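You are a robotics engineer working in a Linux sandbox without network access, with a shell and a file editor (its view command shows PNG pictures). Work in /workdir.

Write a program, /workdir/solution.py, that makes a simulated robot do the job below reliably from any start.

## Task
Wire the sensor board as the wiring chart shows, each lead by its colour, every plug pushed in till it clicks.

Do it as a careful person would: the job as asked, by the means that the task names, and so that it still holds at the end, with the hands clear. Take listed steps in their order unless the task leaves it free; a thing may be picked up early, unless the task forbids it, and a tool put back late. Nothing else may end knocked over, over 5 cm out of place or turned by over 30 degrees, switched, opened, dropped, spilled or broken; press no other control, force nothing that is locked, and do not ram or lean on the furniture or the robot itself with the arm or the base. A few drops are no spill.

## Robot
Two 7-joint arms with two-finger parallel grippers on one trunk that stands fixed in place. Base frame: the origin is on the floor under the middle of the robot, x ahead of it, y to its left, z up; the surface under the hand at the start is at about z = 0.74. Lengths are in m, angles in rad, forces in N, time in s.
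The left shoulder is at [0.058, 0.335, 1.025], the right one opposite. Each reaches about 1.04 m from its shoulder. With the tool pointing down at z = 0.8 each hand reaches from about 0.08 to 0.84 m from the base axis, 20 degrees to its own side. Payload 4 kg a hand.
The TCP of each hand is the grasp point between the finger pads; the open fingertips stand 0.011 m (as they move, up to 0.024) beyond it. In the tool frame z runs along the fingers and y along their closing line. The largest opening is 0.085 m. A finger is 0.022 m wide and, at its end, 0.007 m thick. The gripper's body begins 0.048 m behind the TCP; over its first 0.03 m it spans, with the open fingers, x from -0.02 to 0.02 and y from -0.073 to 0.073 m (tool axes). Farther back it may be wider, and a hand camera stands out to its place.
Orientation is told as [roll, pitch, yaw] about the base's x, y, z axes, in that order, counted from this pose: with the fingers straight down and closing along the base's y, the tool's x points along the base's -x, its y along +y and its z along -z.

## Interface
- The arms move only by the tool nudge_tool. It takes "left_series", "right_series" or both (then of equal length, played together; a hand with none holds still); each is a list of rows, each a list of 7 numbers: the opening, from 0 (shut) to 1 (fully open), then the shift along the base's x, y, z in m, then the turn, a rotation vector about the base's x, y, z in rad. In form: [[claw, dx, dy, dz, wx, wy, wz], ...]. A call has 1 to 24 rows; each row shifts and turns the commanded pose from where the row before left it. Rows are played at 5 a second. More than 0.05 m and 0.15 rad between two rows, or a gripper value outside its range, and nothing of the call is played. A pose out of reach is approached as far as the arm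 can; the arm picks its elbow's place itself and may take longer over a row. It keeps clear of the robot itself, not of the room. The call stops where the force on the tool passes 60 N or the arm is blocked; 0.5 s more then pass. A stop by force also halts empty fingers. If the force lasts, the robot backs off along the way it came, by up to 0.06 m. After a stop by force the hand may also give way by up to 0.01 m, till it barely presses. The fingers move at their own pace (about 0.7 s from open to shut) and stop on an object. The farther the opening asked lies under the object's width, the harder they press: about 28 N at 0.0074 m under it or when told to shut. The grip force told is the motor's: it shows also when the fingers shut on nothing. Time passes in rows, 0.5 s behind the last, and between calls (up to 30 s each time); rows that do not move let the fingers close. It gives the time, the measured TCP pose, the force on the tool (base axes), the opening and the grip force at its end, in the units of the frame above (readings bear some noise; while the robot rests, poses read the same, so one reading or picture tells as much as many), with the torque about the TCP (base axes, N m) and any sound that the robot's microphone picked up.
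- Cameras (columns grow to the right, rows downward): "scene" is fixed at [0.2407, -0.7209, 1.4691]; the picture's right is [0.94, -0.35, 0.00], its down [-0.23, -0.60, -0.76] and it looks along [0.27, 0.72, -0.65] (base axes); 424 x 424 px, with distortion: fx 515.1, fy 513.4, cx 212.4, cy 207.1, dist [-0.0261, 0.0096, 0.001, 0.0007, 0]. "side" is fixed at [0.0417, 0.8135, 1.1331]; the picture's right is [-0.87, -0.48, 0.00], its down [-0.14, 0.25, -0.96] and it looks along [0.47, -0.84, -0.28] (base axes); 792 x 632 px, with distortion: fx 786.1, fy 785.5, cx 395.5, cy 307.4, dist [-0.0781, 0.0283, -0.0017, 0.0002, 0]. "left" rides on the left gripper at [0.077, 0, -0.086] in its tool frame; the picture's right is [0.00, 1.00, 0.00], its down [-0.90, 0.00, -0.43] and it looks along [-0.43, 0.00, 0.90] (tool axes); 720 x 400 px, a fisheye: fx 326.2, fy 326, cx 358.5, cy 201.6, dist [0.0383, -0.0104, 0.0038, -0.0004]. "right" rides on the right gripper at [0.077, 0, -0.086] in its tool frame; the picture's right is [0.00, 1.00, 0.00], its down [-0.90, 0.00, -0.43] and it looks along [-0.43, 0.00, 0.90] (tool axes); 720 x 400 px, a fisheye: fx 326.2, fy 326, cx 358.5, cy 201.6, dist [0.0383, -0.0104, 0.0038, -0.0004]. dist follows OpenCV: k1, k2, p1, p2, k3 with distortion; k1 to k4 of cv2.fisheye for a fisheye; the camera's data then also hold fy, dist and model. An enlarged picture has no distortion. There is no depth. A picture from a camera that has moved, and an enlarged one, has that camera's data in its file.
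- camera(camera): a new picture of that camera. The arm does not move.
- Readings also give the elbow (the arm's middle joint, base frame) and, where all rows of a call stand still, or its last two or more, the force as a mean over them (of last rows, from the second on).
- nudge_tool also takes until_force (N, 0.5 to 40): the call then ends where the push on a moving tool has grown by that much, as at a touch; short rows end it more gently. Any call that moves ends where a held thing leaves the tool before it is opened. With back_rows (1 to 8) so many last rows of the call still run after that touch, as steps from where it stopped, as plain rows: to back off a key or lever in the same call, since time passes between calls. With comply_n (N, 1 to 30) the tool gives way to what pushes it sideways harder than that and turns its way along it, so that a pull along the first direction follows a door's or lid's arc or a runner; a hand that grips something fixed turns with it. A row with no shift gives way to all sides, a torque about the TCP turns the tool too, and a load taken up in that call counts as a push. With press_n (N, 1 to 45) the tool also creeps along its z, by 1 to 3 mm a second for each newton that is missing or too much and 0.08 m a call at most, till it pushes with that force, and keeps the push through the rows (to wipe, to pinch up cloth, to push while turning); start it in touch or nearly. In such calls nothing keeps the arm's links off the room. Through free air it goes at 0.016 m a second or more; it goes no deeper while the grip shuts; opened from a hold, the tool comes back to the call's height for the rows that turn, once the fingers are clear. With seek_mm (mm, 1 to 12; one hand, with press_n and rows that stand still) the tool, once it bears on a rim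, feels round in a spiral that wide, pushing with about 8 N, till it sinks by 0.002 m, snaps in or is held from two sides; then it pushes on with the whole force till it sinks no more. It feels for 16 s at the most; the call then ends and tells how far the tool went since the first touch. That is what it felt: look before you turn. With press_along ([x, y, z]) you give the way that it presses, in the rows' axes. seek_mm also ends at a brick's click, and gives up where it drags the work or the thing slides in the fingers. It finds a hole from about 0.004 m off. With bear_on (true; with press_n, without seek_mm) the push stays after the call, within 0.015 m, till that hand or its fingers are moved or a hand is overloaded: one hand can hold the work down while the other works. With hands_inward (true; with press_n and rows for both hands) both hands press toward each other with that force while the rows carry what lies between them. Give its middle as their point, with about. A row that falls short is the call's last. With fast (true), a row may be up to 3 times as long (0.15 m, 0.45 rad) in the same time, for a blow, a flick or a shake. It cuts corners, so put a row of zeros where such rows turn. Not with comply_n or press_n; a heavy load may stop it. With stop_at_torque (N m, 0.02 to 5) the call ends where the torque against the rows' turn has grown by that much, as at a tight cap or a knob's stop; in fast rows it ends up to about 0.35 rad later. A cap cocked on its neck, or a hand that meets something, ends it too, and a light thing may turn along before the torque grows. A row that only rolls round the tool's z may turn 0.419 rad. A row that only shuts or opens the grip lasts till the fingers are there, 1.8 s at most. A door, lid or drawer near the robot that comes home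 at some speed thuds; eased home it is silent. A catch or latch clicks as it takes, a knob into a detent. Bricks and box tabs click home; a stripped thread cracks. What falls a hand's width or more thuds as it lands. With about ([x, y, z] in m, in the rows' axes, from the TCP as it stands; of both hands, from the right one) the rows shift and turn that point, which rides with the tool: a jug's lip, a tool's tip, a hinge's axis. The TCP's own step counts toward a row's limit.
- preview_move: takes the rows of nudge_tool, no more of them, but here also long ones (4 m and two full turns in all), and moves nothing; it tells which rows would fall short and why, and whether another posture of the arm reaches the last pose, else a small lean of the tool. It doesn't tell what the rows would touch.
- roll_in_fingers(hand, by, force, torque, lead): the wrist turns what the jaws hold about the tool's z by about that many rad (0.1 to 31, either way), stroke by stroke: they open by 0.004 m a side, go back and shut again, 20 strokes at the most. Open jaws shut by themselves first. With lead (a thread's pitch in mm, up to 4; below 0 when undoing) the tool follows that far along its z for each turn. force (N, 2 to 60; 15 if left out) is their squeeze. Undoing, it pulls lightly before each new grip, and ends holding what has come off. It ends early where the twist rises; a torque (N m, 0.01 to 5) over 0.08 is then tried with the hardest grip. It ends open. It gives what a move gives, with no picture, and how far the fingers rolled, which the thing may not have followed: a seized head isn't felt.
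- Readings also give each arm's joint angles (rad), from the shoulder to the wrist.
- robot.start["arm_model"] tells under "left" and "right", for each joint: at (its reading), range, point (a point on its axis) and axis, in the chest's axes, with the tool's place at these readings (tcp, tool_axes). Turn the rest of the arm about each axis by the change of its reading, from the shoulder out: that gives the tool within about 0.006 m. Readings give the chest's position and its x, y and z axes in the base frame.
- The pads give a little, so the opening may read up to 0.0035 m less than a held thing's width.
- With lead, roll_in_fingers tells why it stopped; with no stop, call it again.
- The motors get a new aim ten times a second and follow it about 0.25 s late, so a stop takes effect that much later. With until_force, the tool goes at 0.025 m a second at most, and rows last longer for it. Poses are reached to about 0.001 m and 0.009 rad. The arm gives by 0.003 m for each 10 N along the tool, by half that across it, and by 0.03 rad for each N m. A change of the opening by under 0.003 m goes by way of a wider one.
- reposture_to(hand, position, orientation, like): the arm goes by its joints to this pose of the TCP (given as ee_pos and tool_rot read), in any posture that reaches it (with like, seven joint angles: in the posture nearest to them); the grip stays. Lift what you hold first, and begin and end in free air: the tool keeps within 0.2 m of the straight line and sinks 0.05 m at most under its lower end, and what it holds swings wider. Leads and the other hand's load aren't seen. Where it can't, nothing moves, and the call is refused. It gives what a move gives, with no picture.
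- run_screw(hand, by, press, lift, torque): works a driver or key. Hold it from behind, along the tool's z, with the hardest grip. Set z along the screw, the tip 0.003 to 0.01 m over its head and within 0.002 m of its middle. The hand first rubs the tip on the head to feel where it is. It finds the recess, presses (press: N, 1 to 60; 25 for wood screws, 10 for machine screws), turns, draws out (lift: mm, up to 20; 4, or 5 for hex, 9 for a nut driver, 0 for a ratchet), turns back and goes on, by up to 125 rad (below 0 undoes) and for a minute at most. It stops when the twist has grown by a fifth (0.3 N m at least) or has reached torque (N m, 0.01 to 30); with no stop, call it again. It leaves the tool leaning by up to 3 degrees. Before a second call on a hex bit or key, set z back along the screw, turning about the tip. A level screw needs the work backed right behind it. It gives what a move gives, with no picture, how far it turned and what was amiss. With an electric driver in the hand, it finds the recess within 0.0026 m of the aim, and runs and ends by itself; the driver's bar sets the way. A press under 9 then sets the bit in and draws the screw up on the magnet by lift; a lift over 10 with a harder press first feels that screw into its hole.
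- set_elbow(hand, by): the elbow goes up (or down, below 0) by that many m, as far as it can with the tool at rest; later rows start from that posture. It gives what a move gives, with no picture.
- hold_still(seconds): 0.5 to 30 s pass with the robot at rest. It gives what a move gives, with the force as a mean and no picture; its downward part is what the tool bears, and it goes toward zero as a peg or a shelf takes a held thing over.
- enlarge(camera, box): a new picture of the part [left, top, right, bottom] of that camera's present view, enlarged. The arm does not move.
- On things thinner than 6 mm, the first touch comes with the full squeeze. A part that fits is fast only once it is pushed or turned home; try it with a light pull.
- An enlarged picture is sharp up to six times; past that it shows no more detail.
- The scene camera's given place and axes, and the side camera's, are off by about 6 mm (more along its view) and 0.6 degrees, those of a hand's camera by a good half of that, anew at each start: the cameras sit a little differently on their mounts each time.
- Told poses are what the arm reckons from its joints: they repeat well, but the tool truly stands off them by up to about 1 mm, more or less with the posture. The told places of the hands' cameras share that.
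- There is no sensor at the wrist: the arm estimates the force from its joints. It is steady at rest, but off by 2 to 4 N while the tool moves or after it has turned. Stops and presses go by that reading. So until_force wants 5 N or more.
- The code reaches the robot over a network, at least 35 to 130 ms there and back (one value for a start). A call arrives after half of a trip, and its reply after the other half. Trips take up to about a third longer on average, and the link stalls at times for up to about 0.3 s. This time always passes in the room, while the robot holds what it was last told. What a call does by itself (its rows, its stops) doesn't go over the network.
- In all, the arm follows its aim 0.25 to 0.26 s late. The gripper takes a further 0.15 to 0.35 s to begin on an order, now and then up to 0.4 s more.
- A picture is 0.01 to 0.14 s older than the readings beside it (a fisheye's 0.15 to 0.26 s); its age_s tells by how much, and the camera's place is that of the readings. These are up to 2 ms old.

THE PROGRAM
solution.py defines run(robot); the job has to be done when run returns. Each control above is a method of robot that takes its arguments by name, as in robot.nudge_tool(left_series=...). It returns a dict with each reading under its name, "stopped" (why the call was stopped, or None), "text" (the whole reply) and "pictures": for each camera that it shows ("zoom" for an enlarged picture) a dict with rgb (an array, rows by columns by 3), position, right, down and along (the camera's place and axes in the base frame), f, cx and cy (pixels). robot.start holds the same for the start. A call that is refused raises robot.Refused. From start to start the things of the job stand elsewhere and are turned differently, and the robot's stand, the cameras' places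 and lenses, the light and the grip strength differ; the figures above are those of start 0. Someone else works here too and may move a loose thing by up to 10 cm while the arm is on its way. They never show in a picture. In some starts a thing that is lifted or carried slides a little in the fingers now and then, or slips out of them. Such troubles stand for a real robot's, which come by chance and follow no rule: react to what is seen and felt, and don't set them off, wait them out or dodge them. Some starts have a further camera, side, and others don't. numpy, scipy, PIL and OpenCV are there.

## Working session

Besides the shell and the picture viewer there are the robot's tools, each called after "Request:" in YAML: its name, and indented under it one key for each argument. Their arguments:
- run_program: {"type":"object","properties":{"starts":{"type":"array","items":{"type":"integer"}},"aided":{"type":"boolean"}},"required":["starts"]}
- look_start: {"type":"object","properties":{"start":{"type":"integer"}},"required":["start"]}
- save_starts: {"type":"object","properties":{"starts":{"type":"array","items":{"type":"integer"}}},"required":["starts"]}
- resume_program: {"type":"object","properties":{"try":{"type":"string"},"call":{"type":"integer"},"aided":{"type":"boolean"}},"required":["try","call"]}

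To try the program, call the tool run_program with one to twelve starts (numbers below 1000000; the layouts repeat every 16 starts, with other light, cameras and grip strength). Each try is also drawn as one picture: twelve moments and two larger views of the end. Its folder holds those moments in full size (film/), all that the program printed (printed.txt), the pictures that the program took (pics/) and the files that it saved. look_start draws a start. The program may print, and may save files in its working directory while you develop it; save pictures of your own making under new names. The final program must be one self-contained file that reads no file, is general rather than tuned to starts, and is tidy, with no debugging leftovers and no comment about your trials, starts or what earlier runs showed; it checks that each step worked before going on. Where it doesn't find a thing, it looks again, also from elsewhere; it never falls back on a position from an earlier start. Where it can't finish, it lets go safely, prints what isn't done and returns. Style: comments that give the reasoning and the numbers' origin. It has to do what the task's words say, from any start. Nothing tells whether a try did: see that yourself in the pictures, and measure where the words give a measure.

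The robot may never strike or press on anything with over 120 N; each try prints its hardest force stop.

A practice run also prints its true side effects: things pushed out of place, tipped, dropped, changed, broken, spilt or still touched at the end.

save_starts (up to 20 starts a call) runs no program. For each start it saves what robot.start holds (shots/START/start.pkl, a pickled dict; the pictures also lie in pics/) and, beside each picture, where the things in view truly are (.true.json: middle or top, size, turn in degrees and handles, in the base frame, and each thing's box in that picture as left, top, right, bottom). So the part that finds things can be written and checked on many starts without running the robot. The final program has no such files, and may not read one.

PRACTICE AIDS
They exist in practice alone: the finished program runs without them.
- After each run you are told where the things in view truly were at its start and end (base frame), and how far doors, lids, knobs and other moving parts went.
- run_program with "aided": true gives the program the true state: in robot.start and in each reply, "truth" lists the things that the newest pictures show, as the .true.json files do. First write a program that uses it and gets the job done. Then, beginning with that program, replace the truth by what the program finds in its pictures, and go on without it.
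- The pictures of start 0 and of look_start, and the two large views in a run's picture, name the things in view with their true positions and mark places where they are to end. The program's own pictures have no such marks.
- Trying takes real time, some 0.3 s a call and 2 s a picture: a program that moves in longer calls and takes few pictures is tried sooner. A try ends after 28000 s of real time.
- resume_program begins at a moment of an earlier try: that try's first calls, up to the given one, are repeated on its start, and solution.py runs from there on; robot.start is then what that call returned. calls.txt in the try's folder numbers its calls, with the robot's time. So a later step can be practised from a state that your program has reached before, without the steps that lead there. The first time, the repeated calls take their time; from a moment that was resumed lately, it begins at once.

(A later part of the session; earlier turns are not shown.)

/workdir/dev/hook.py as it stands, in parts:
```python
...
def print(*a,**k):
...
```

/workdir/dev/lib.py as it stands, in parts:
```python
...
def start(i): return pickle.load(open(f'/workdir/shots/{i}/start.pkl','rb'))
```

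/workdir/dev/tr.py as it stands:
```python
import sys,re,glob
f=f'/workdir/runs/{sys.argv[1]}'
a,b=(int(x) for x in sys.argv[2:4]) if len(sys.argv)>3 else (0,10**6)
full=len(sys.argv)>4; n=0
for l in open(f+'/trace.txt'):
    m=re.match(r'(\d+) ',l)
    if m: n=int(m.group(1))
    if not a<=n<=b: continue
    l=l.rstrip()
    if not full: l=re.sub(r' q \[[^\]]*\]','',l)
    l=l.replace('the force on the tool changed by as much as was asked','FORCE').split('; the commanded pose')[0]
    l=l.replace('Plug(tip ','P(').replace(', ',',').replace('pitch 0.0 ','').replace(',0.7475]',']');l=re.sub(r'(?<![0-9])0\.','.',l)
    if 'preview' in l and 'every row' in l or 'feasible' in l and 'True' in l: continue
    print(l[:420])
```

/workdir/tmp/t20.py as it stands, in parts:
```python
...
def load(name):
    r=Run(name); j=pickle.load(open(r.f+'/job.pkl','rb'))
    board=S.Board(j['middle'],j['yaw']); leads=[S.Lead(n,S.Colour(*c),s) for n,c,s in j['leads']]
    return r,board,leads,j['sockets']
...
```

```bash
cd /workdir
cut -c1-260 runs/022_start112/trace.txt | grep -v sockets; cat src/h_survey.py
```

```text
   > camera_offset  = [[0.0033, -0.0017, -0.0025], 0.85]
   > camera_offset  = [[0.0003, -0.002, 0.003], 0.8224]
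1 nudge l t3 [0.4703, 0.3299, 1.0499] [0.0, -0.8, -0.0] F [-2.8, -2.1, 3.5] op 0.0851 q [0.1, -0.2, 0.1, 2.3, 0.1, 0.2, 3.1]
2 repos l t16 [0.4705, 0.3299, 1.0495] [-0.0, -0.8, 0.0] F [3.8, 1.9, 2.3] op 0.0851 q [-1.7, 0.4, -2.1, 2.3, -1.8, -0.6, -1.3]
3 nudge r t19 [0.47, -0.3297, 1.0492] [-0.0, -0.8, 0.0] F [1.9, 3.5, 1.5] op 0.0851 q [0.3, -0.2, 0.2, 2.3, 0.4, 0.2, 2.8]
4 repos r t31 [0.47, -0.3293, 1.0495] [-0.0, -0.79, 0.01] F [1.8, -1.0, -1.0] op 0.0851 q [-1.7, 0.4, -2.1, 2.3, -1.8, -0.6, -1.2]
5 nudge r t33 [0.3206, -0.5608, 1.1002] [0.0, -0.01, 0.0] F [0.8, 1.6, -0.7] op 0.0851 q [-1.7, 0.8, -1.9, 1.6, -2.4, -1.8, -0.2]
6 nudge l t37 [0.4787, 0.0024, 0.9126] [0.0, -0.42, 0.0] F [1.7, 2.2, 1.7] op 0.0851 q [0.2, 0.7, -1.0, 1.8, -2.0, -1.1, -1.7]
7 camera l
   > pick_ports  = [[0.5573, 0.0839, 0.79], [0.5578, 0.0503, 0.79], [0.558, 0.0166, 0.79], [0.5584, -0.0173, 0.79], [0.5587, -0.0512, 0.79], [0.559, -0.0851, 0.79]]
   > pick_ports  = [[0.5573, 0.0839, 0.79], [0.5578, 0.0503, 0.79], [0.558, 0.0166, 0.79], [0.5584, -0.0173, 0.79], [0.5586, -0.0512, 0.79], [0.559, -0.0851, 0.79]]
8 nudge l t41 [0.3208, 0.5594, 1.101] [-0.01, -0.0, -0.0] F [1.3, -1.4, 1.1] op 0.0851 q [-1.6, 0.8, -2.0, 1.6, -2.4, -1.9, -0.2]
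9 preview r every row is in reach
10 nudge r t44 [0.5122, -0.0003, 1.1857] [-0.0, -0.72, 0.0] F [2.1, -1.2, -0.7] op 0.0851 q [-1.7, -0.3, -2.3, 1.4, -2.9, -1.0, -0.8]
11 enlarge r
12 nudge r t48 [0.4671, -0.2836, 0.9201] [-0.01, -0.43, 0.02] F [2.5, 0.7, 0.4] op 0.0851 q [-3.0, -0.2, -3.1, 2.2, -3.1, -0.3, -0.1] right hand out of reach, approached as far as the arm can: row 9 (row 9: joint 3, 5 at its end (1 is at the shoulder); short b
13 nudge r t49 [0.466, -0.2904, 0.913] [-0.02, -0.43, 0.01] F [1.6, 0.7, -1.0] op 0.0851 q [-3.0, -0.2, -3.0, 2.3, -3.1, -0.3, -0.1]
14 enlarge r
15 nudge r t50 [0.466, -0.2904, 0.9129] [-0.02, -0.43, 0.01] F [1.4, 0.7, -0.9] op 0.0851 q [-3.0, -0.2, -3.0, 2.3, -3.1, -0.3, -0.1] right hand out of reach, approached as far as the arm can: row 1 (row 1: joint 3, 5 at its end (1 is at the shoulder); short b
16 nudge r t51 [0.4608, -0.2986, 0.9197] [-0.02, -0.41, 0.01] F [1.5, 0.7, -0.5] op 0.0851 q [-3.0, -0.2, -3.0, 2.2, -3.1, -0.3, -0.1] right hand out of reach, approached as far as the arm can: row 1 (row 1: joint 1, 3, 5 at its end (1 is at the shoulder); sho
PRINT Setback: the right hand fell short of its goal.
17 preview r every row is in reach
18 nudge r t54 [0.4929, -0.121, 1.2061] [0.0, -0.72, 0.0] F [1.9, -1.9, -2.1] op 0.0851 q [-2.2, 0.0, -2.8, 1.6, -2.6, -1.0, -0.8]
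19 enlarge r
20 nudge r t58 [0.4669, -0.2899, 0.9523] [-0.02, -0.42, 0.01] F [1.5, 1.0, 0.4] op 0.0851 q [-3.0, -0.1, -3.0, 2.2, -3.1, -0.4, -0.1]
21 enlarge r
22 nudge r t59 [0.4668, -0.2898, 0.9524] [-0.02, -0.43, 0.01] F [1.4, 1.2, 0.4] op 0.0851 q [-3.0, -0.1, -3.0, 2.2, -3.1, -0.4, -0.1] right hand out of reach, approached as far as the arm can: row 1 (row 1: joint 3, 5 at its end (1 is at the shoulder); short b
23 nudge r t60 [0.4572, -0.3051, 0.9614] [-0.04, -0.4, 0.01] F [2.4, 1.2, 0.5] op 0.0851 q [-3.0, -0.1, -3.0, 2.2, -3.1, -0.5, -0.1] right hand out of reach, approached as far as the arm can: row 1 (row 1: joint 1, 3, 5 at its end (1 is at the shoulder); short
PRINT Setback: the right hand fell short of its goal.
24 preview r every row is in reach
25 nudge r t63 [0.4908, 0.1188, 1.2053] [0.0, -0.72, 0.01] F [2.0, -0.6, -1.4] op 0.0851 q [-1.9, -0.5, -2.8, 1.0, -2.7, -1.3, -1.0]
26 enlarge r
27 nudge r t66 [0.4969, -0.2823, 0.9287] [-0.01, -0.43, 0.01] F [2.8, -1.5, 1.1] op 0.0851 q [-3.0, -0.2, -3.0, 2.1, -3.1, -0.3, -0.1] right hand out of reach, approached as far as the arm can: row 12 (row 12: joint 3, 5 at its end (1 is at the shoulder); shor
28 nudge r t68 [0.496, -0.2847, 0.9264] [-0.02, -0.43, 0.01] F [2.4, -1.2, 0.9] op 0.0851 q [-3.0, -0.2, -3.0, 2.2, -3.1, -0.3, -0.1] right hand out of reach, approached as far as the arm can: row 1 (row 1: joint 3, 5 at its end (1 is at the shoulder); short b
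PRINT Setback: the right hand fell short of its goal.
29 preview r every row is in reach
30 nudge r t70 [0.4534, -0.0017, 1.2064] [0.0, -0.72, 0.0] F [2.2, 0.6, -1.2] op 0.0851 q [-1.8, -0.2, -2.7, 1.4, -2.6, -1.1, -1.0]
31 enlarge r
32 nudge r t75 [0.4353, -0.2904, 0.9329] [-0.01, -0.43, 0.01] F [1.9, 0.9, 0.6] op 0.0851 q [-3.0, -0.1, -3.0, 2.3, -3.1, -0.3, -0.1]
33 enlarge r
34 nudge r t76 [0.4353, -0.2904, 0.9329] [-0.01, -0.43, 0.01] F [1.9, 0.9, 0.6] op 0.0851 q [-3.0, -0.1, -3.0, 2.3, -3.1, -0.3, -0.1] right hand out of reach, approached as far as the arm can: row 1 (row 1: joint 3, 5 at its end (1 is at the shoulder); short b
35 nudge r t77 [0.4311, -0.2987, 0.9385] [-0.02, -0.41, 0.01] F [2.8, 1.4, 0.1] op 0.0851 q [-3.0, -0.1, -3.0, 2.3, -3.1, -0.4, -0.1] right hand out of reach, approached as far as the arm can: row 1 (row 1: joint 3, 5 at its end (1 is at the shoulder); short b
PRINT Setback: the right hand fell short of its goal.
PRINT Nothing is wired: the board could not be surveyed.


# ---------------------------------------------------------------- the survey

def look_at_face(arms, hand, board, left, front=0.19, height=0.17):
    """The camera looks down on the sockets at about 45 degrees, clear of the fingers."""
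    arms.park(other(hand))
    place = board.point(front, left, SOCKET_Z + height)
    arms.move(hand, camera_pose(place, tool_rot(board.yaw, 0.42)), opening=MAX_OPENING, settle=True)


class Survey:
    """Finds the board and its sockets, and reads from the chart what joins what."""

    def __init__(self, arms):
        self.arms = arms
        self.board = None
        self.leads = []
        self.sockets = {}

    def prepare(self):
        arms = self.arms
        start = arms.robot.start["pictures"]
        good = {hand: arms.calibrate(hand, start[hand]) for hand in HANDS}
        blocks = [find_block(arms.view(hand, start[hand])) for hand in HANDS]
        for hand in HANDS:
            if not good[hand]:
                arms.move(hand, (mirrored(FLIP_PLACE, hand), tool_rot(0.0)), settle=True)
                if not arms.calibrate(hand, arms.robot.camera(camera=hand)["pictures"][hand]):
                    raise GiveUp(f"the {hand} camera does not show its fingers clearly")
            arms.flip(hand)
        return [b for b in blocks if b is not None]

    def find_ports(self, guesses):
        arms = self.arms
        for attempt in range(4):
            if attempt >= len(guesses):
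                hand = HANDS[attempt % 2]
                arms.park(other(hand))
                arms.move(hand, (mirrored(np.array([0.46, 0.08, 1.08]), hand), tool_rot(0.0, 0.15)), settle=True)
                guess = find_block(arms.look(hand))
            else:
                guess = guesses[attempt]
            if guess is None:
                continue
            # The yellow patch's middle lies some 15 mm behind the front face.
            board = Board(guess - [0.015, 0, 0], 0.0)
            hand = HANDS[(int(guess[1] < 0) + attempt) % 2]
            look_at_face(arms, hand, board, 0.0)
            view = arms.look(hand)
            ports = pick_ports(sockets_in_view(view, board, 0.0, 0.16, 0.045))
            if ports is not None:
                board = Board.through(ports, ports.mean(0))
                ports = pick_ports(sockets_in_view(view, board, 0.0, 0.11, 0.008))
            if ports is not None:
                self.board = Board.through(ports, ports.mean(0))
                return ports
        raise Setback("the junction block's ports were not found")

    def find_chart(self, first):
        """The white chart can overexpose a camera, which falsifies the hues. So the
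        camera comes first that shows the table nearest to mid grey."""
        arms, board = self.arms, self.board
        hand = min(HANDS, key=lambda h: abs(np.mean(arms.grey[h]) - 120))
        places = [(0.0, 0.16, 1.2), (-0.12, 0.18, 1.22), (0.12, 0.18, 1.22), (0.0, 0.22, 1.22), (0.0, 0.1, 1.15)]
        for left, front, z in places[first:] + places[:first]:
            arms.park(other(hand))
            pose = camera_pose(board.point(front, left, z), tool_rot(board.yaw, 0.72))
            if arms.can_reach(hand, pose):
                arms.move(hand, pose, settle=True)
                rows = read_chart(arms.zoom(hand, board.point(-CHART_BEHIND, left, CHART_Z), 400), board)
                if rows:
                    return rows, hand
            hand = other(hand)
        raise Setback("the wiring chart could not be read")

    def find_devices(self, first_hand, front, height):
        """The devices' sockets and labels; each hand looks along its side of the rail."""
        arms, board = self.arms, self.board
        sockets, labels = [], []
        for hand in (first_hand, other(first_hand)):
            left = DEVICES_AT * SIDE[hand]
            look_at_face(arms, hand, board, left, front, height)
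            view = arms.zoom(hand, board.point(0, left, SOCKET_Z + 0.01), 390)
            for socket in sockets_in_view(view, board, left, 0.16, 0.012):
                label = read_label(view, board, socket)
                if label is not None:
                    sockets.append(socket)
                    labels.append(label)
        return sockets, labels

    def make(self):
        guesses, ports = self.prepare(), None
        for attempt, (front, height) in enumerate(((0.2, 0.17), (0.2, 0.21), (0.17, 0.18), (0.23, 0.19))):
            try:
                ports = self.find_ports(guesses[attempt:]) if ports is None else ports
                rows, hand = self.find_chart(attempt)
                devices, labels = self.find_devices(hand, front, height)
                order = match_names([name for _, _, name in rows], labels)
                break
            except (*SETBACKS, self.arms.robot.Refused) as setback:
                print(f"Setback: {setback}.")
        else:
            raise GiveUp("the board could not be surveyed")
        # The whole row of sockets gives the board's direction better than the block.
        board = self.board = Board.through(np.vstack([ports, devices]), ports.mean(0))
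        for (port, hue, _), device in zip(rows, order):
            # The ports are numbered from the left, as printed on the block.
            ends = {f"port {port + 1}": ports[port], f"the device for port {port + 1}": devices[device]}
            self.sockets.update({name: board.point(0, board.leftward(p), SOCKET_Z) for name, p in ends.items()})
            colour = colour_among(hue, [row[1] for row in rows if row[0] != port])
            self.leads.append(Lead(f"lead {port + 1}", colour, tuple(ends)))
            print(f"Chart: the lead of hue {hue:.0f} joins port {port + 1} to the device "
                  f"{board.leftward(devices[device]):+.3f} m left of the block.")
```

```bash
cd /workdir && python - <<'EOF'
import pickle,glob,numpy as np
for d in sorted(glob.glob('runs/02[012]_*')):
    L=pickle.load(open(d+'/log.pkl','rb')); rp=sum(n=='reposture_to' for n,_,_ in L); seen=0; low=[]
    for i,(n,kw,rep) in enumerate(L):
        seen+= n=='reposture_to'
        if seen>=2 and n=='nudge_tool':
            h='left' if 'left_series' in kw else 'right'; q=rep[h+'_joint angles']
            if q[1]<.15: low.append(f"{i}{h[0]}:{q[1]:.2f}@{rep[h+'_ee_pos'][0]:.2f}/{rep[h+'_ee_pos'][1]:.2f}/{rep[h+'_ee_pos'][2]:.2f}")
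    if low or rp>2: print(d[5:],rp,*low[:6])
EOF
python - <<'EOF'
import pickle
s=pickle.load(open('/workdir/shots/0/start.pkl','rb'))
m=s['arm_model']['right']
print(m.keys() if isinstance(m,dict) else type(m))
for j in m['joints']: print(j)
EOF
```

```text
020_start101 3 180r:0.10@0.49/0.08/1.45 181r:-0.15@0.50/-0.44/1.39 182r:-0.86@0.59/-0.09/0.88 183r:-1.03@0.61/-0.08/0.82 185r:-1.15@0.67/-0.08/0.81 186r:-1.24@0.68/-0.08/0.80
020_start108 2 10l:-0.41@0.51/-0.05/1.19 12l:-0.22@0.47/0.24/0.91 14l:-0.10@0.44/0.29/0.94 15l:-0.08@0.44/0.30/0.95 17l:-0.62@0.49/-0.17/1.21 19l:-0.15@0.47/0.24/0.95
021_start103 2 62l:0.14@0.37/0.21/1.06 70l:0.11@0.35/0.30/0.95 255l:0.10@0.37/0.21/1.06 353l:0.15@0.39/0.20/1.06
021_start107 2 212r:0.13@0.37/-0.21/1.06
021_start110 3 32r:-0.45@0.50/-0.09/0.90 33r:-0.66@0.51/-0.07/0.82 35r:-0.78@0.56/-0.07/0.81 36r:-0.79@0.57/-0.07/0.81 37r:-0.67@0.51/-0.07/0.82 39r:-0.70@0.53/-0.07/0.82
022_start112 2 10r:-0.33@0.51/-0.00/1.19 12r:-0.18@0.47/-0.28/0.92 13r:-0.20@0.47/-0.29/0.91 15r:-0.20@0.47/-0.29/0.91 16r:-0.17@0.46/-0.30/0.92 18r:0.01@0.49/-0.12/1.21
022_start116 2 225l:0.12@0.36/0.21/1.06 351r:0.12@0.45/-0.37/0.98
022_start119 2 78l:0.13@0.36/0.21/1.06 99l:0.13@0.37/0.21/1.06
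022_start123 2 253r:0.14@0.37/-0.21/1.06
dict_keys(['at', 'range', 'point', 'axis', 'slides', 'tcp', 'tool_axes'])Traceback (most recent call last):
  File "<stdin>", line 5, in <module>
KeyError: 'joints'
```

```bash
cd /workdir && for x in "022_start114 373 378" "022_start114 394 399" "022_start120 379 384" "022_start120 445 450" "022_start120 466 471" "021_start110 471 476"; do python dev/tr.py $x | cut -c1-150; echo; done
```

```text
373 nudge l t705 [.3203,.5603,1.1006] [-.01,-.0,-.0] F [.8,-2.7,.1] op .0853
374 nudge r t711 [.6784,.217,.859] [.4,-.16,-.08] F [.1,-.5,-1.0] op .02
375 nudge r t712 [.6773,.2158,.8555] [.4,-.15,-.08] F [-.7,.0,-2.9] op .02
376 nudge r t713 [.6752,.2181,.823] [.4,-.16,-.09] F [.3,1.2,-2.8] op .02
377 nudge r t715 [.6764,.2172,.8166] [.4,-.16,-.09] F [-2.4,-.7,2.3] op .0197 stopped in row 5 (right hand): FORCE
PRINT Setback: the fingers met something on their way down.
## recover []
378 nudge r t716 [.6692,.2019,.8511] [.4,-.16,-.09] F [-.9,.1,-.9] op .02

394 enlarge r
   > sockets []
   > shows_plugged  = True
## push_home [the device for port 5]
395 nudge r t740 [.6764,.2166,.8583] [.4,-.16,-.09] F [-1.8,-.6,1.9] op .02
396 nudge r t741 [.6763,.2161,.8559] [.4,-.16,-.09] F [-1.3,-.5,1.2] op .02
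397 nudge r t742 [.6771,.2166,.8231] [.4,-.15,-.09] F [-.9,-.9,1.5] op .02
398 nudge r t744 [.6763,.2164,.8144] [.4,-.15,-.08] F [-1.3,.5,2.7] op .02 stopped in row 5 (right hand): FORCE
PRINT Setback: the fingers met something on their way down.
## recover []
399 nudge r t745 [.6693,.202,.8482] [.4,-.15,-.09] F [.6,1.1,-1.1] op .02

379 nudge l t762 [.3206,.5608,1.1004] [.0,-.0,.0] F [1.8,-.6,.4] op .0851
380 nudge r t767 [.6799,.1663,.8569] [.4,-.16,-.08] F [2.8,3.1,1.9] op .02
381 nudge r t768 [.6792,.1655,.8558] [.4,-.15,-.08] F [.0,2.0,1.1] op .02
382 nudge r t769 [.6802,.1659,.8229] [.4,-.15,-.07] F [.7,-1.4,.1] op .02
383 nudge r t771 [.6801,.1659,.8159] [.4,-.15,-.07] F [.0,-.1,2.4] op .02 stopped in row 5 (right hand): FORCE
PRINT Setback: the fingers met something on their way down.
## recover []
384 nudge r t772 [.674,.1504,.852] [.4,-.16,-.07] F [-.2,2.5,-.3] op .02

445 nudge r t856 [.6543,-.3352,.9312] [-.01,-.17,.01] F [-1.2,.8,-1.4] op .036
## push_home [the device for port 4]
446 nudge r t858 [.6816,-.4298,.8577] [-.0,-.16,.01] F [-1.0,1.5,.1] op .02
447 nudge r t858 [.6817,-.4299,.8574] [-.0,-.16,.01] F [-2.8,1.6,.7] op .02
448 nudge r t860 [.6807,-.4297,.8238] [-.0,-.16,.01] F [-1.8,2.0,.9] op .02
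449 nudge r t861 [.682,-.4293,.8052] [.0,-.17,.01] F [-2.9,1.8,4.8] op .02
PRINT Setback: the fingers met something on their way down.
## recover []
450 nudge r t862 [.6746,-.4301,.842] [.0,-.16,.01] F [.7,-2.6,-2.3] op .02

466 enlarge r
   > sockets []
   > shows_plugged  = True
## push_home [the device for port 4]
467 nudge r t882 [.6813,-.4294,.8575] [.0,-.16,.0] F [.6,1.0,-1.9] op .02
468 nudge r t883 [.6813,-.4294,.8577] [.0,-.16,.0] F [.0,1.1,-1.5] op .02
469 nudge r t884 [.6809,-.4296,.8237] [.0,-.16,.01] F [-.1,-.3,-.8] op .02
470 nudge r t886 [.6821,-.4305,.805] [.0,-.17,.01] F [-.2,-1.7,5.3] op .02
PRINT Setback: the fingers met something on their way down.
## recover []
471 nudge r t887 [.6748,-.4308,.8421] [.0,-.16,.01] F [-1.5,.8,-1.0] op .02

471 nudge r t947 [.5518,-.1348,.9311] [.0,-.2,-.0] F [-1.0,.1,-2.7] op .0211
## push_home [the device for port 4]
472 nudge r t950 [.5789,-.4298,.8565] [.0,-.17,-.0] F [1.4,1.3,.5] op .0204
473 nudge r t950 [.5788,-.4294,.8566] [.0,-.17,-.0] F [1.6,.8,.5] op .0204
474 nudge r t952 [.5785,-.4289,.8241] [-.0,-.17,-.0] F [1.0,-.7,-.5] op .0204
475 nudge r t954 [.5802,-.4305,.805] [-.0,-.17,-.0] F [-1.9,-1.5,3.6] op .0204
PRINT Setback: the fingers met something on their way down.
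## recover []
476 nudge r t956 [.5518,-.4298,.9328] [-.01,-.17,-.0] F [1.9,-.9,-.1] op .0204
## check_seated []
```

```bash
cd /workdir && wc -l src/*.py && cat src/a_head.py src/f_arms.py
```

```text
  124 src/a_head.py
  146 src/b_view.py
  208 src/c_board.py
  175 src/d_plug.py
  302 src/e_table.py
  204 src/f_arms.py
  117 src/g_grip.py
  114 src/h_survey.py
  541 src/i_job.py
 1931 total
"""Wire the sensor board as its chart shows.

The program calibrates both hand cameras on the robot's own finger pads, finds
the sockets, reads the chart and the device labels, and then plugs in one lead
after the other. Each plug is gripped from above, measured in the fingers, set
before its socket and pushed in until it clicks. Lengths are in m, angles in
rad, forces in N; all places are in the base frame unless a comment says else.
"""
import re
from collections import Counter, namedtuple
from functools import cached_property, partial
from itertools import islice

import cv2
import numpy as np
from scipy import ndimage
from scipy.optimize import least_squares, linear_sum_assignment, minimize
from scipy.sparse.csgraph import dijkstra
from scipy.spatial.transform import Rotation

HANDS = ("left", "right")
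SIDE = {"left": 1.0, "right": -1.0}
UP = np.array([0.0, 0.0, 1.0])

# The robot, from its description.
TABLE_Z = 0.74
MAX_OPENING = 0.085
TOOL_DOWN = np.diag([-1.0, 1.0, -1.0])
CAMERA_IN_TOOL = np.array([0.077, 0.0, -0.086])
FINGER_HALF_WIDTH = 0.011
FINGER_THICKNESS = 0.007

# The parts, measured in enlarged pictures. A plug, counted from its tip: black
# nose to 11 mm, steel collar to 22 mm, then the coloured body and its boot.
PLUG_RADIUS = 0.0075
NOSE_RADIUS = 0.004
CABLE_RADIUS = 0.0022
PLUG_PROFILE = ((0.022, 0.0072), (0.043, 0.0072), (0.046, 0.0042), (0.055, 0.0032))
PLUG_LENGTH = PLUG_PROFILE[-1][0]
BODY_AT = 0.033
LYING_Z = TABLE_Z + PLUG_RADIUS
CABLE_Z = TABLE_Z + CABLE_RADIUS
# The shortest and the longest cable, boot to boot. It holds its plug out for about 70 mm.
CABLE_LENGTH, LONGEST_CABLE = 0.54, 0.61
STIFF_LENGTH = PLUG_LENGTH + 0.07
# All sockets lie in one upright plane, 50 mm over the table.
SOCKET_Z = TABLE_Z + 0.05
SEATED_DEPTH = 0.011
PORT_PITCH = 0.034
PORT_COUNT = 6
# The rail carries devices from 0.15 to 0.42 m on both sides of the block.
DEVICES_AT = 0.29
# The table's front edge lies this far before the sockets.
TABLE_DEPTH = 0.35
# The chart stands roughly this far behind the block and this high.
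CHART_BEHIND = 0.2
CHART_Z = TABLE_Z + 0.16

# A hue in degrees, and how far from it a pixel's hue may be.
Colour = namedtuple("Colour", "hue spread")
Lead = namedtuple("Lead", "name colour sockets")
Plug = namedtuple("Plug", "tip axis score")
# A place to take hold of a lead. axis and slack lead along it to the plug's tip,
# gap is how high over the table the fingertips stay, and risk is 0 if nothing
# is in their way, else 1 or more.
Handle = namedtuple("Handle", "point axis radius slack gap risk", defaults=(0.0,))

BLOCK_YELLOW = Colour(47.0, 12.0)


class Setback(Exception):
    """A step did not work; the job can go on after a new look."""


class GiveUp(Exception):
    """The job cannot go on."""


# A fit that breaks down on an odd picture is a setback like any other.
SETBACKS = (Setback, ValueError, IndexError, cv2.error)


def unit(v):
    v = np.asarray(v, float)
    return v / np.linalg.norm(v, axis=-1, keepdims=True)


def heading(yaw, pitch=0.0):
    return np.array([np.cos(yaw) * np.cos(pitch), np.sin(yaw) * np.cos(pitch), np.sin(pitch)])


def yaw_of(v):
    return float(np.arctan2(v[1], v[0]))


def excess(value):
    return np.maximum(value, 0.0)


def wrap(angle):
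    return (angle + np.pi) % (2 * np.pi) - np.pi


def frame(axis):
    """Rows: the axis, the level direction to its left, and the one above it."""
    left = unit(np.cross(UP, axis))
    return np.array([axis, left, np.cross(axis, left)])


def grid(*ranges):
    return np.stack(np.meshgrid(*ranges, indexing="ij"), -1).reshape(-1, len(ranges))


def disc(diameter):
    return cv2.getStructuringElement(cv2.MORPH_ELLIPSE, (diameter | 1, diameter | 1))


def blobs(mask, least_area):
    """The (column, row) pixels of each connected patch, the largest first."""
    count, labels, stats, _ = cv2.connectedComponentsWithStats(mask.astype(np.uint8))
    large = [i for i in range(1, count) if stats[i, cv2.CC_STAT_AREA] >= least_area]
    large.sort(key=lambda i: -stats[i, cv2.CC_STAT_AREA])
    return [np.argwhere(labels == i)[:, ::-1].astype(float) for i in large]


# ---------------------------------------------------------------- arms

# With the wrist as it starts, its last joint is at its limit when the hand
# faces the board. The flipped wrist (joints 5 and 7 half a turn on, joint 6
# mirrored, elbow outward) leaves nearly half a turn free each way. The flip is
# made with the hand tilted almost into line with the forearm, where it is short.
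FLIP_PLACE = np.array([0.47, 0.33, 1.05])
FLIP_TILT = 0.8
FLIPPED = [-1.7, 0.42, -2.07, 2.31, -1.83, -0.57, -1.27]
PARK_PLACE = np.array([0.32, 0.56, 1.1])
SHOULDER = np.array([0.058, 0.335, 1.025])
WRIST_BEHIND_TCP = 0.31


def mirrored(point, hand):
    return point * [1, SIDE[hand], 1]


def tool_rot(yaw, tilt=0.0, roll=0.0):
    """The hand faces yaw, with its camera behind; tilt swings the fingers forward."""
    return Rotation.from_euler("ZXY", [yaw, roll, -tilt]).as_matrix() @ TOOL_DOWN


def tool_angles(hand, rot):
    """Yaw, tilt and roll. Yaw is counted so that no turn passes the wrist's
    stop, which lies where the hand faces its own elbow."""
    yaw, roll, pitch = Rotation.from_matrix(rot @ TOOL_DOWN).as_euler("ZXY")
    forearm = -0.7 * SIDE[hand]
    return np.array([forearm + wrap(yaw - forearm), -pitch, roll])


def strain_at(hand, wrist, yaw):
    """0 for an easy pose, 1 to 2 near the arm's limits, more beyond them. From
    shoulder to wrist the two links allow 0.24 to 0.735 m; the hand can face up
    to 2.9 rad away from its arm's bearing."""
    arm = wrist - mirrored(SHOULDER, hand)
    length = np.linalg.norm(arm, axis=-1)
    twist = np.abs(wrap(yaw - np.arctan2(arm[..., 1], arm[..., 0])))
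    return (12 * excess(length - 0.64) + 300 * excess(length - 0.72)
            + 12 * excess(0.33 - length) + 1.5 * excess(twist - 2.3))


def strain(hand, pose):
    tcp, rot = pose
    return strain_at(hand, tcp - WRIST_BEHIND_TCP * rot[:, 2], tool_angles(hand, rot)[0])


def other(hand):
    return HANDS[1 - HANDS.index(hand)]


def raised(pose, by):
    return pose[0] + by * UP, pose[1]


def camera_pose(place, rot):
    return place - rot @ CAMERA_IN_TOOL, rot


class Arms:
    """Moves by poses, (TCP, rotation), and pictures with corrected cameras."""

    def __init__(self, robot):
        self.robot = robot
        self.state = robot.start
        self.opening = {hand: MAX_OPENING for hand in HANDS}
        self.grey, self.offset = {}, {}
        self.sounds = Counter()

    def pose(self, hand):
        rot = Rotation.from_euler("xyz", self.state[hand + "_tool_rot"]).as_matrix() @ TOOL_DOWN
        return np.array(self.state[hand + "_ee_pos"]), rot

    def width(self, hand):
        return self.state[hand + "_opening"]

    def heard(self, *sounds):
        """How often these sounds came since they were last asked for."""
        return sum(self.sounds.pop(sound, 0) for sound in sounds)

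    def _note(self, reply):
        self.sounds.update(re.findall("[a-z]+", str(reply.get("heard", ""))))
        return reply

    def angles(self, hand):
        """As tool_angles, but the last joint tells on which side of its stop the
        hand is. It reads 0 where the hand faces along the forearm, about 1.2 rad inward."""
        angles = tool_angles(hand, self.pose(hand)[1])
        about = -SIDE[hand] * (self.state[hand + "_joint angles"][6] + 1.2)
        return np.r_[about + wrap(angles[0] - about), angles[1:]]

    def _rows(self, hand, poses, step, turn):
        rows, (tcp, rot), end = [], self.pose(hand), self.angles(hand)
        for goal, goal_rot in poses:
            start, end = end, tool_angles(hand, goal_rot)
            # The elbow can make room for a small turn, which so never goes the long way round.
            if abs(wrap(end[0] - start[0])) < 0.8:
                end[0] = start[0] + wrap(end[0] - start[0])
            count = int(max(np.linalg.norm(goal - tcp) / step, np.abs(end - start).sum() / turn)) + 1
            shift = (goal - tcp) / count
            for angles in np.linspace(start, end, count + 1)[1:]:
                after = tool_rot(*angles)
                rows.append([self.opening[hand] / MAX_OPENING, *map(float, shift),
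                             *map(float, Rotation.from_matrix(after @ rot.T).as_rotvec())])
                rot = after
            tcp = goal
        return rows

    def play(self, hand, rows, **options):
        self.state = self._note(self.robot.nudge_tool(**{hand + "_series": rows}, **options))
        if "left the tool" in str(self.state["stopped"]):
            raise Setback(f"a lead slipped out of the {hand} hand")

    def move(self, hand, *poses, opening=None, step=0.045, turn=0.145, settle=False):
        """Through the poses in straight lines. A picture is up to 0.26 s older than
        its readings and the arm lags as much, so settle waits two rows more."""
        if opening is not None:
            self.opening[hand] = opening
        goal, goal_rot = poses[-1]
        # Rows count from the commanded pose, which lies off the true one after a
        # touch; a second go makes up for that.
        for way in (poses, poses[-1:]):
            rows = self._rows(hand, way, step, turn) + [self._still(hand)] * (2 if settle else 0)
            for first in range(0, len(rows), 24):
                self.play(hand, rows[first:first + 24])
                if self.state["stopped"]:
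                    raise Setback(f"the {hand} hand was {self.state['stopped']}")
            tcp, rot = self.pose(hand)
            if np.linalg.norm(tcp - goal) < 0.006 and Rotation.from_matrix(rot @ goal_rot.T).magnitude() < 0.06:
                return
        raise Setback(f"the {hand} hand fell short of its goal")

    def _still(self, hand):
        return [self.opening[hand] / MAX_OPENING] + [0.0] * 6

    def feel(self, hand, shift, force, step=0.004):
        """A slow straight move that ends when the push has grown by that force."""
        tcp, rot = self.pose(hand)
        self.play(hand, self._rows(hand, [(tcp + shift, rot)], step, 1.0), until_force=force)
        return bool(self.state["stopped"])

    def tow(self, hand, poses, force):
        """Slowly through the poses; False if it ends early because the pull has grown by that force."""
        rows = self._rows(hand, poses, 0.03, 0.1)
        for first in range(0, len(rows), 24):
            self.play(hand, rows[first:first + 24], until_force=force)
            if self.state["stopped"]:
                return False
        return True

    def grip(self, hand, opening):
        self.opening[hand] = opening
        self.play(hand, [self._still(hand)] * 2)

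    def can_reach(self, hand, *poses):
        try:
            reply = self._note(self.robot.preview_move(**{hand + "_series": self._rows(hand, poses, 1.0, 1.5)}))
        except self.robot.Refused:
            return False
        return "would fall short" not in reply["text"]

    def flip(self, hand):
        """Into the flipped posture, unless shoulder and wrist are still in it."""
        for further in (0.0, 0.1, -0.1):
            joints = self.state[hand + "_joint angles"]
            if joints[1] > 0 > joints[5]:
                return
            self.move(hand, (mirrored(FLIP_PLACE, hand), tool_rot(0.0, FLIP_TILT + further)))
            try:
                self.state = self.robot.reposture_to(hand=hand, position=self.state[hand + "_ee_pos"],
                                                     orientation=self.state[hand + "_tool_rot"], like=FLIPPED)
            except self.robot.Refused as refusal:
                print(f"The {hand} wrist did not flip: {refusal}.")

    def park(self, hand):
        park = mirrored(PARK_PLACE, hand)
        if np.linalg.norm(self.pose(hand)[0] - park) > 0.02:
            self.move(hand, (park, tool_rot(0.0)), opening=MAX_OPENING)

    def calibrate(self, hand, picture):
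        self.grey[hand] = table_grey(picture)
        self.offset[hand], quality = camera_offset(View(picture, self.grey[hand]), *self.pose(hand), self.width(hand))
        # Pads that are found score 0.7 or more, on any background.
        return quality > 0.62

    def view(self, hand, picture):
        return View(picture, self.grey[hand], self.pose(hand)[1] @ self.offset[hand])

    def look(self, hand):
        return self.view(hand, self._note(self.robot.camera(camera=hand))["pictures"][hand])

    def zoom(self, hand, point, size):
        """An enlarged picture, size pixels of the fisheye's wide, round a point."""
        tcp, rot = self.pose(hand)
        first = self.robot.start["pictures"][hand]
        first_rot = Rotation.from_euler("xyz", self.robot.start[hand + "_tool_rot"]).as_matrix() @ TOOL_DOWN
        # Carry the point back to where the camera stood for its first picture.
        local = (point - tcp) @ rot - self.offset[hand]
        pixel = View(first, self.grey[hand]).project(self.robot.start[hand + "_ee_pos"] + first_rot @ local)
        left, top = np.clip(pixel - size / 2, 0, np.array(first["rgb"].shape[1::-1]) - size).astype(int).tolist()
        reply = self._note(self.robot.enlarge(camera=hand, box=[left, top, left + size, top + size]))
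        return self.view(hand, reply["pictures"]["zoom"])
```

```bash
cd /workdir && cat src/h_survey.py src/g_grip.py
```

```text
# ---------------------------------------------------------------- the survey

def look_at_face(arms, hand, board, left, front=0.19, height=0.17):
    """The camera looks down on the sockets at about 45 degrees, clear of the fingers."""
    arms.park(other(hand))
    place = board.point(front, left, SOCKET_Z + height)
    arms.move(hand, camera_pose(place, tool_rot(board.yaw, 0.42)), opening=MAX_OPENING, settle=True)


class Survey:
    """Finds the board and its sockets, and reads from the chart what joins what."""

    def __init__(self, arms):
        self.arms = arms
        self.board = None
        self.leads = []
        self.sockets = {}

    def prepare(self):
        arms = self.arms
        start = arms.robot.start["pictures"]
        good = {hand: arms.calibrate(hand, start[hand]) for hand in HANDS}
        blocks = [find_block(arms.view(hand, start[hand])) for hand in HANDS]
        for hand in HANDS:
            if not good[hand]:
                arms.move(hand, (mirrored(FLIP_PLACE, hand), tool_rot(0.0)), settle=True)
                if not arms.calibrate(hand, arms.robot.camera(camera=hand)["pictures"][hand]):
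                    raise GiveUp(f"the {hand} camera does not show its fingers clearly")
            arms.flip(hand)
        return [b for b in blocks if b is not None]

    def find_ports(self, guesses):
        arms = self.arms
        for attempt in range(4):
            if attempt >= len(guesses):
                hand = HANDS[attempt % 2]
                arms.park(other(hand))
                arms.move(hand, (mirrored(np.array([0.46, 0.08, 1.08]), hand), tool_rot(0.0, 0.15)), settle=True)
                guess = find_block(arms.look(hand))
            else:
                guess = guesses[attempt]
            if guess is None:
                continue
            # The yellow patch's middle lies some 15 mm behind the front face.
            board = Board(guess - [0.015, 0, 0], 0.0)
            hand = HANDS[(int(guess[1] < 0) + attempt) % 2]
            look_at_face(arms, hand, board, 0.0)
            view = arms.look(hand)
            ports = pick_ports(sockets_in_view(view, board, 0.0, 0.16, 0.045))
            if ports is not None:
                board = Board.through(ports, ports.mean(0))
                ports = pick_ports(sockets_in_view(view, board, 0.0, 0.11, 0.008))
            if ports is not None:
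                self.board = Board.through(ports, ports.mean(0))
                return ports
        raise Setback("the junction block's ports were not found")

    def find_chart(self, first):
        """The white chart can overexpose a camera, which falsifies the hues. So the
        camera comes first that shows the table nearest to mid grey."""
        arms, board = self.arms, self.board
        hand = min(HANDS, key=lambda h: abs(np.mean(arms.grey[h]) - 120))
        places = [(0.0, 0.16, 1.2), (-0.12, 0.18, 1.22), (0.12, 0.18, 1.22), (0.0, 0.22, 1.22), (0.0, 0.1, 1.15)]
        for left, front, z in places[first:] + places[:first]:
            arms.park(other(hand))
            pose = camera_pose(board.point(front, left, z), tool_rot(board.yaw, 0.72))
            if arms.can_reach(hand, pose):
                arms.move(hand, pose, settle=True)
                rows = read_chart(arms.zoom(hand, board.point(-CHART_BEHIND, left, CHART_Z), 400), board)
                if rows:
                    return rows, hand
            hand = other(hand)
        raise Setback("the wiring chart could not be read")

    def find_devices(self, first_hand, front, height):
        """The devices' sockets and labels; each hand looks along its side of the rail."""
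        arms, board = self.arms, self.board
        sockets, labels = [], []
        for hand in (first_hand, other(first_hand)):
            left = DEVICES_AT * SIDE[hand]
            look_at_face(arms, hand, board, left, front, height)
            view = arms.zoom(hand, board.point(0, left, SOCKET_Z + 0.01), 390)
            for socket in sockets_in_view(view, board, left, 0.16, 0.012):
                label = read_label(view, board, socket)
                if label is not None:
                    sockets.append(socket)
                    labels.append(label)
        return sockets, labels

    def make(self):
        guesses, ports = self.prepare(), None
        for attempt, (front, height) in enumerate(((0.2, 0.17), (0.2, 0.21), (0.17, 0.18), (0.23, 0.19))):
            try:
                ports = self.find_ports(guesses[attempt:]) if ports is None else ports
                rows, hand = self.find_chart(attempt)
                devices, labels = self.find_devices(hand, front, height)
                order = match_names([name for _, _, name in rows], labels)
                break
            except (*SETBACKS, self.arms.robot.Refused) as setback:
                print(f"Setback: {setback}.")
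        else:
            raise GiveUp("the board could not be surveyed")
        # The whole row of sockets gives the board's direction better than the block.
        board = self.board = Board.through(np.vstack([ports, devices]), ports.mean(0))
        for (port, hue, _), device in zip(rows, order):
            # The ports are numbered from the left, as printed on the block.
            ends = {f"port {port + 1}": ports[port], f"the device for port {port + 1}": devices[device]}
            self.sockets.update({name: board.point(0, board.leftward(p), SOCKET_Z) for name, p in ends.items()})
            colour = colour_among(hue, [row[1] for row in rows if row[0] != port])
            self.leads.append(Lead(f"lead {port + 1}", colour, tuple(ends)))
            print(f"Chart: the lead of hue {hue:.0f} joins port {port + 1} to the device "
                  f"{board.leftward(devices[device]):+.3f} m left of the block.")


# ---------------------------------------------------------------- grips

# The fingers lean forward by 11 degrees: that keeps the gripper's body 9 mm or
# more off the devices and the beacon's lamp when the plug is home.
TILT = 0.19
# With nearly shut fingers the tips end 23.5 mm beyond the TCP.
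FINGERTIP = 0.0235
# The pads' middle takes the plug on its coloured body, this far behind the tip.
GRIPS_AT = (0.034, 0.031, 0.038)
# Openings that pass a plug by 2.5 mm a side, and that just hold it without a squeeze.
NARROW, CAGE = 0.02, 0.0155
# So wide open, the fingers do not hide the place that they will take.
HOVER_OPENING = 0.036
# The board's outline as (top, how far it stands out, how far from the block's
# middle it begins): the rail, the faces, and the parts on top of the devices.
BOARD_STEPS = ((TABLE_Z + 0.015, 0.015, 0.0), (TABLE_Z + 0.095, 0.0, 0.0), (TABLE_Z + 0.175, -0.012, 0.12))


def hand_outline(opening):
    """Points of the gripper in its tool frame. Fingers and links are given as
    sections (z, half size in x, half size in y), as seen in pictures of it."""
    half = opening / 2
    sections = np.array([(-0.085, 0.02, 0.05), (-0.06, 0.02, 0.0615 + 0.28 * half), (-0.035, 0.02, 0.046 + 0.6 * half),
                         (-0.012, 0.014, half + 0.029), (0.0155, FINGER_HALF_WIDTH, half + 0.013),
                         (FINGERTIP, FINGER_HALF_WIDTH, half + FINGER_THICKNESS)])
    fingers = grid(np.linspace(-1, 1, 5), np.linspace(-1, 1, 11), np.r_[sections[:, 0], np.arange(-0.08, 0.02, 0.005)])
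    for column in (0, 1):
        fingers[:, column] *= np.interp(fingers[:, 2], sections[:, 0], sections[:, column + 1])
    body = [0.044 * heading(turn) + z * UP for turn in np.arange(0, 6.28, 0.26) for z in (-0.085, -0.12, -0.16)]
    return np.vstack([fingers, body, grid((0.06, 0.08, 0.1), (-0.017, 0.0, 0.017), (-0.075, -0.095, -0.115))])


def grip_pose(handle, tilt=0.0, roll=0.0, opening=0.0):
    """The pads' middle line runs through the handle, and the lowest corner of
    the fingertips keeps its gap."""
    rot = tool_rot(yaw_of(handle.axis), tilt, roll)
    lowest = np.abs(rot[2]) @ [FINGER_HALF_WIDTH, opening / 2 + FINGER_THICKNESS, FINGERTIP]
    return handle.point + (TABLE_Z + handle.gap + lowest - handle.point[2]) / rot[2, 2] * rot[:, 2], rot


def plug_grip(handle):
    """The grip for plugging in. The hand tilts with the plug, but only half way
    with one that its cable props up, as that sinks when it is touched."""
    return grip_pose(handle, TILT + max(handle.axis[2], handle.axis[2] / 2))


def pinch(handle, facing):
    """The grip for shifting, with the hand facing the plug's tip (1) or away from it (-1)."""
    return grip_pose(handle._replace(axis=facing * handle.axis))


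def plug_at(handle):
    return Plug(handle.point + handle.slack * handle.axis, handle.axis, 1.0)


def into_tool(plug, pose):
    tcp, rot = pose
    return Plug((plug.tip - tcp) @ rot, plug.axis @ rot, plug.score)


def out_of_tool(held, pose):
    tcp, rot = pose
    return Plug(tcp + rot @ held.tip, rot @ held.axis, held.score)


def holding_pose(held, tip, yaw, roll=0.0):
    """The pose that puts the held plug level, facing yaw, with its tip there."""
    rot = tool_rot(yaw, TILT, roll)
    rot = Rotation.align_vectors([heading(yaw)], [rot @ held.axis])[0].as_matrix() @ rot
    return tip - rot @ held.tip, rot


def aloft(hand, point, height):
    """The pose that high over a point of the table. The higher it is, the more the
    fingers tilt away from the shoulder: so the arm reaches, and the lead hangs straight down."""
    tcp = np.r_[point[:2], TABLE_Z + height]
    yaw = yaw_of(tcp - mirrored(SHOULDER, hand))
    tilt = min(np.arange(TILT, 1.35, 0.05),
               key=lambda tilt: strain(hand, (tcp, tool_rot(yaw, tilt))) + 0.5 * abs(tilt - TILT - 1.4 * height))
    return tcp, tool_rot(yaw, tilt)


def clearance(board, seated, pose, opening):
    """How far a hand that comes straight down to this pose stays off the board
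    and off the plugs in the seated sockets."""
    tcp, rot = pose
    points = tcp + hand_outline(opening) @ rot.T
    front, left, z = board.front(points), board.leftward(points), points[:, 2]
    gaps = [np.where((z < top) & (np.abs(left) >= begin), front - out, 1.0) for top, out, begin in BOARD_STEPS]
    for socket in seated:
        beside = np.maximum(np.abs(left - board.leftward(socket)) - PLUG_RADIUS, front - PLUG_LENGTH + SEATED_DEPTH)
        gaps.append(np.where(z < SOCKET_Z + PLUG_RADIUS + 0.003, beside, 1.0))
    return np.min(gaps)


def way_in(board, seated, handle):
    """The poses that bring the fingers round a lying plug, last the grip, and
    the plug's handle by then; or None. The knuckles need 70 mm beside a plug.
    Nearer the board the hand leans away from it, slides the plug out between
    loose fingers, and then stands up straight."""
    if clearance(board, seated, plug_grip(handle), opening_for(handle)) > 0.004:
        return [plug_grip(handle)], handle
    left = frame(handle.axis)[1]
    side = np.sign(left @ board.inward)
    for roll in side * np.arange(0.1, 0.4, 0.05):
        down = grip_pose(handle, 0.0, roll, NARROW)
        # The upper finger has to reach down to the plug's middle, or it rides over it.
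        deep = handle.gap + abs(roll) * (CAGE + FINGER_THICKNESS) < PLUG_RADIUS + 0.0006
        if deep and clearance(board, seated, down, NARROW) > 0.002:
            for slide in np.arange(0.005, 0.1, 0.005):
                moved = handle._replace(point=handle.point - side * slide * left)
                poses = [grip_pose(h, 0.0, roll, CAGE) for h in (handle, moved)] + [plug_grip(moved)]
                if all(clearance(board, seated, pose, CAGE) > 0.006 for pose in poses[1:]):
                    return [down] + poses, moved
    return None
```

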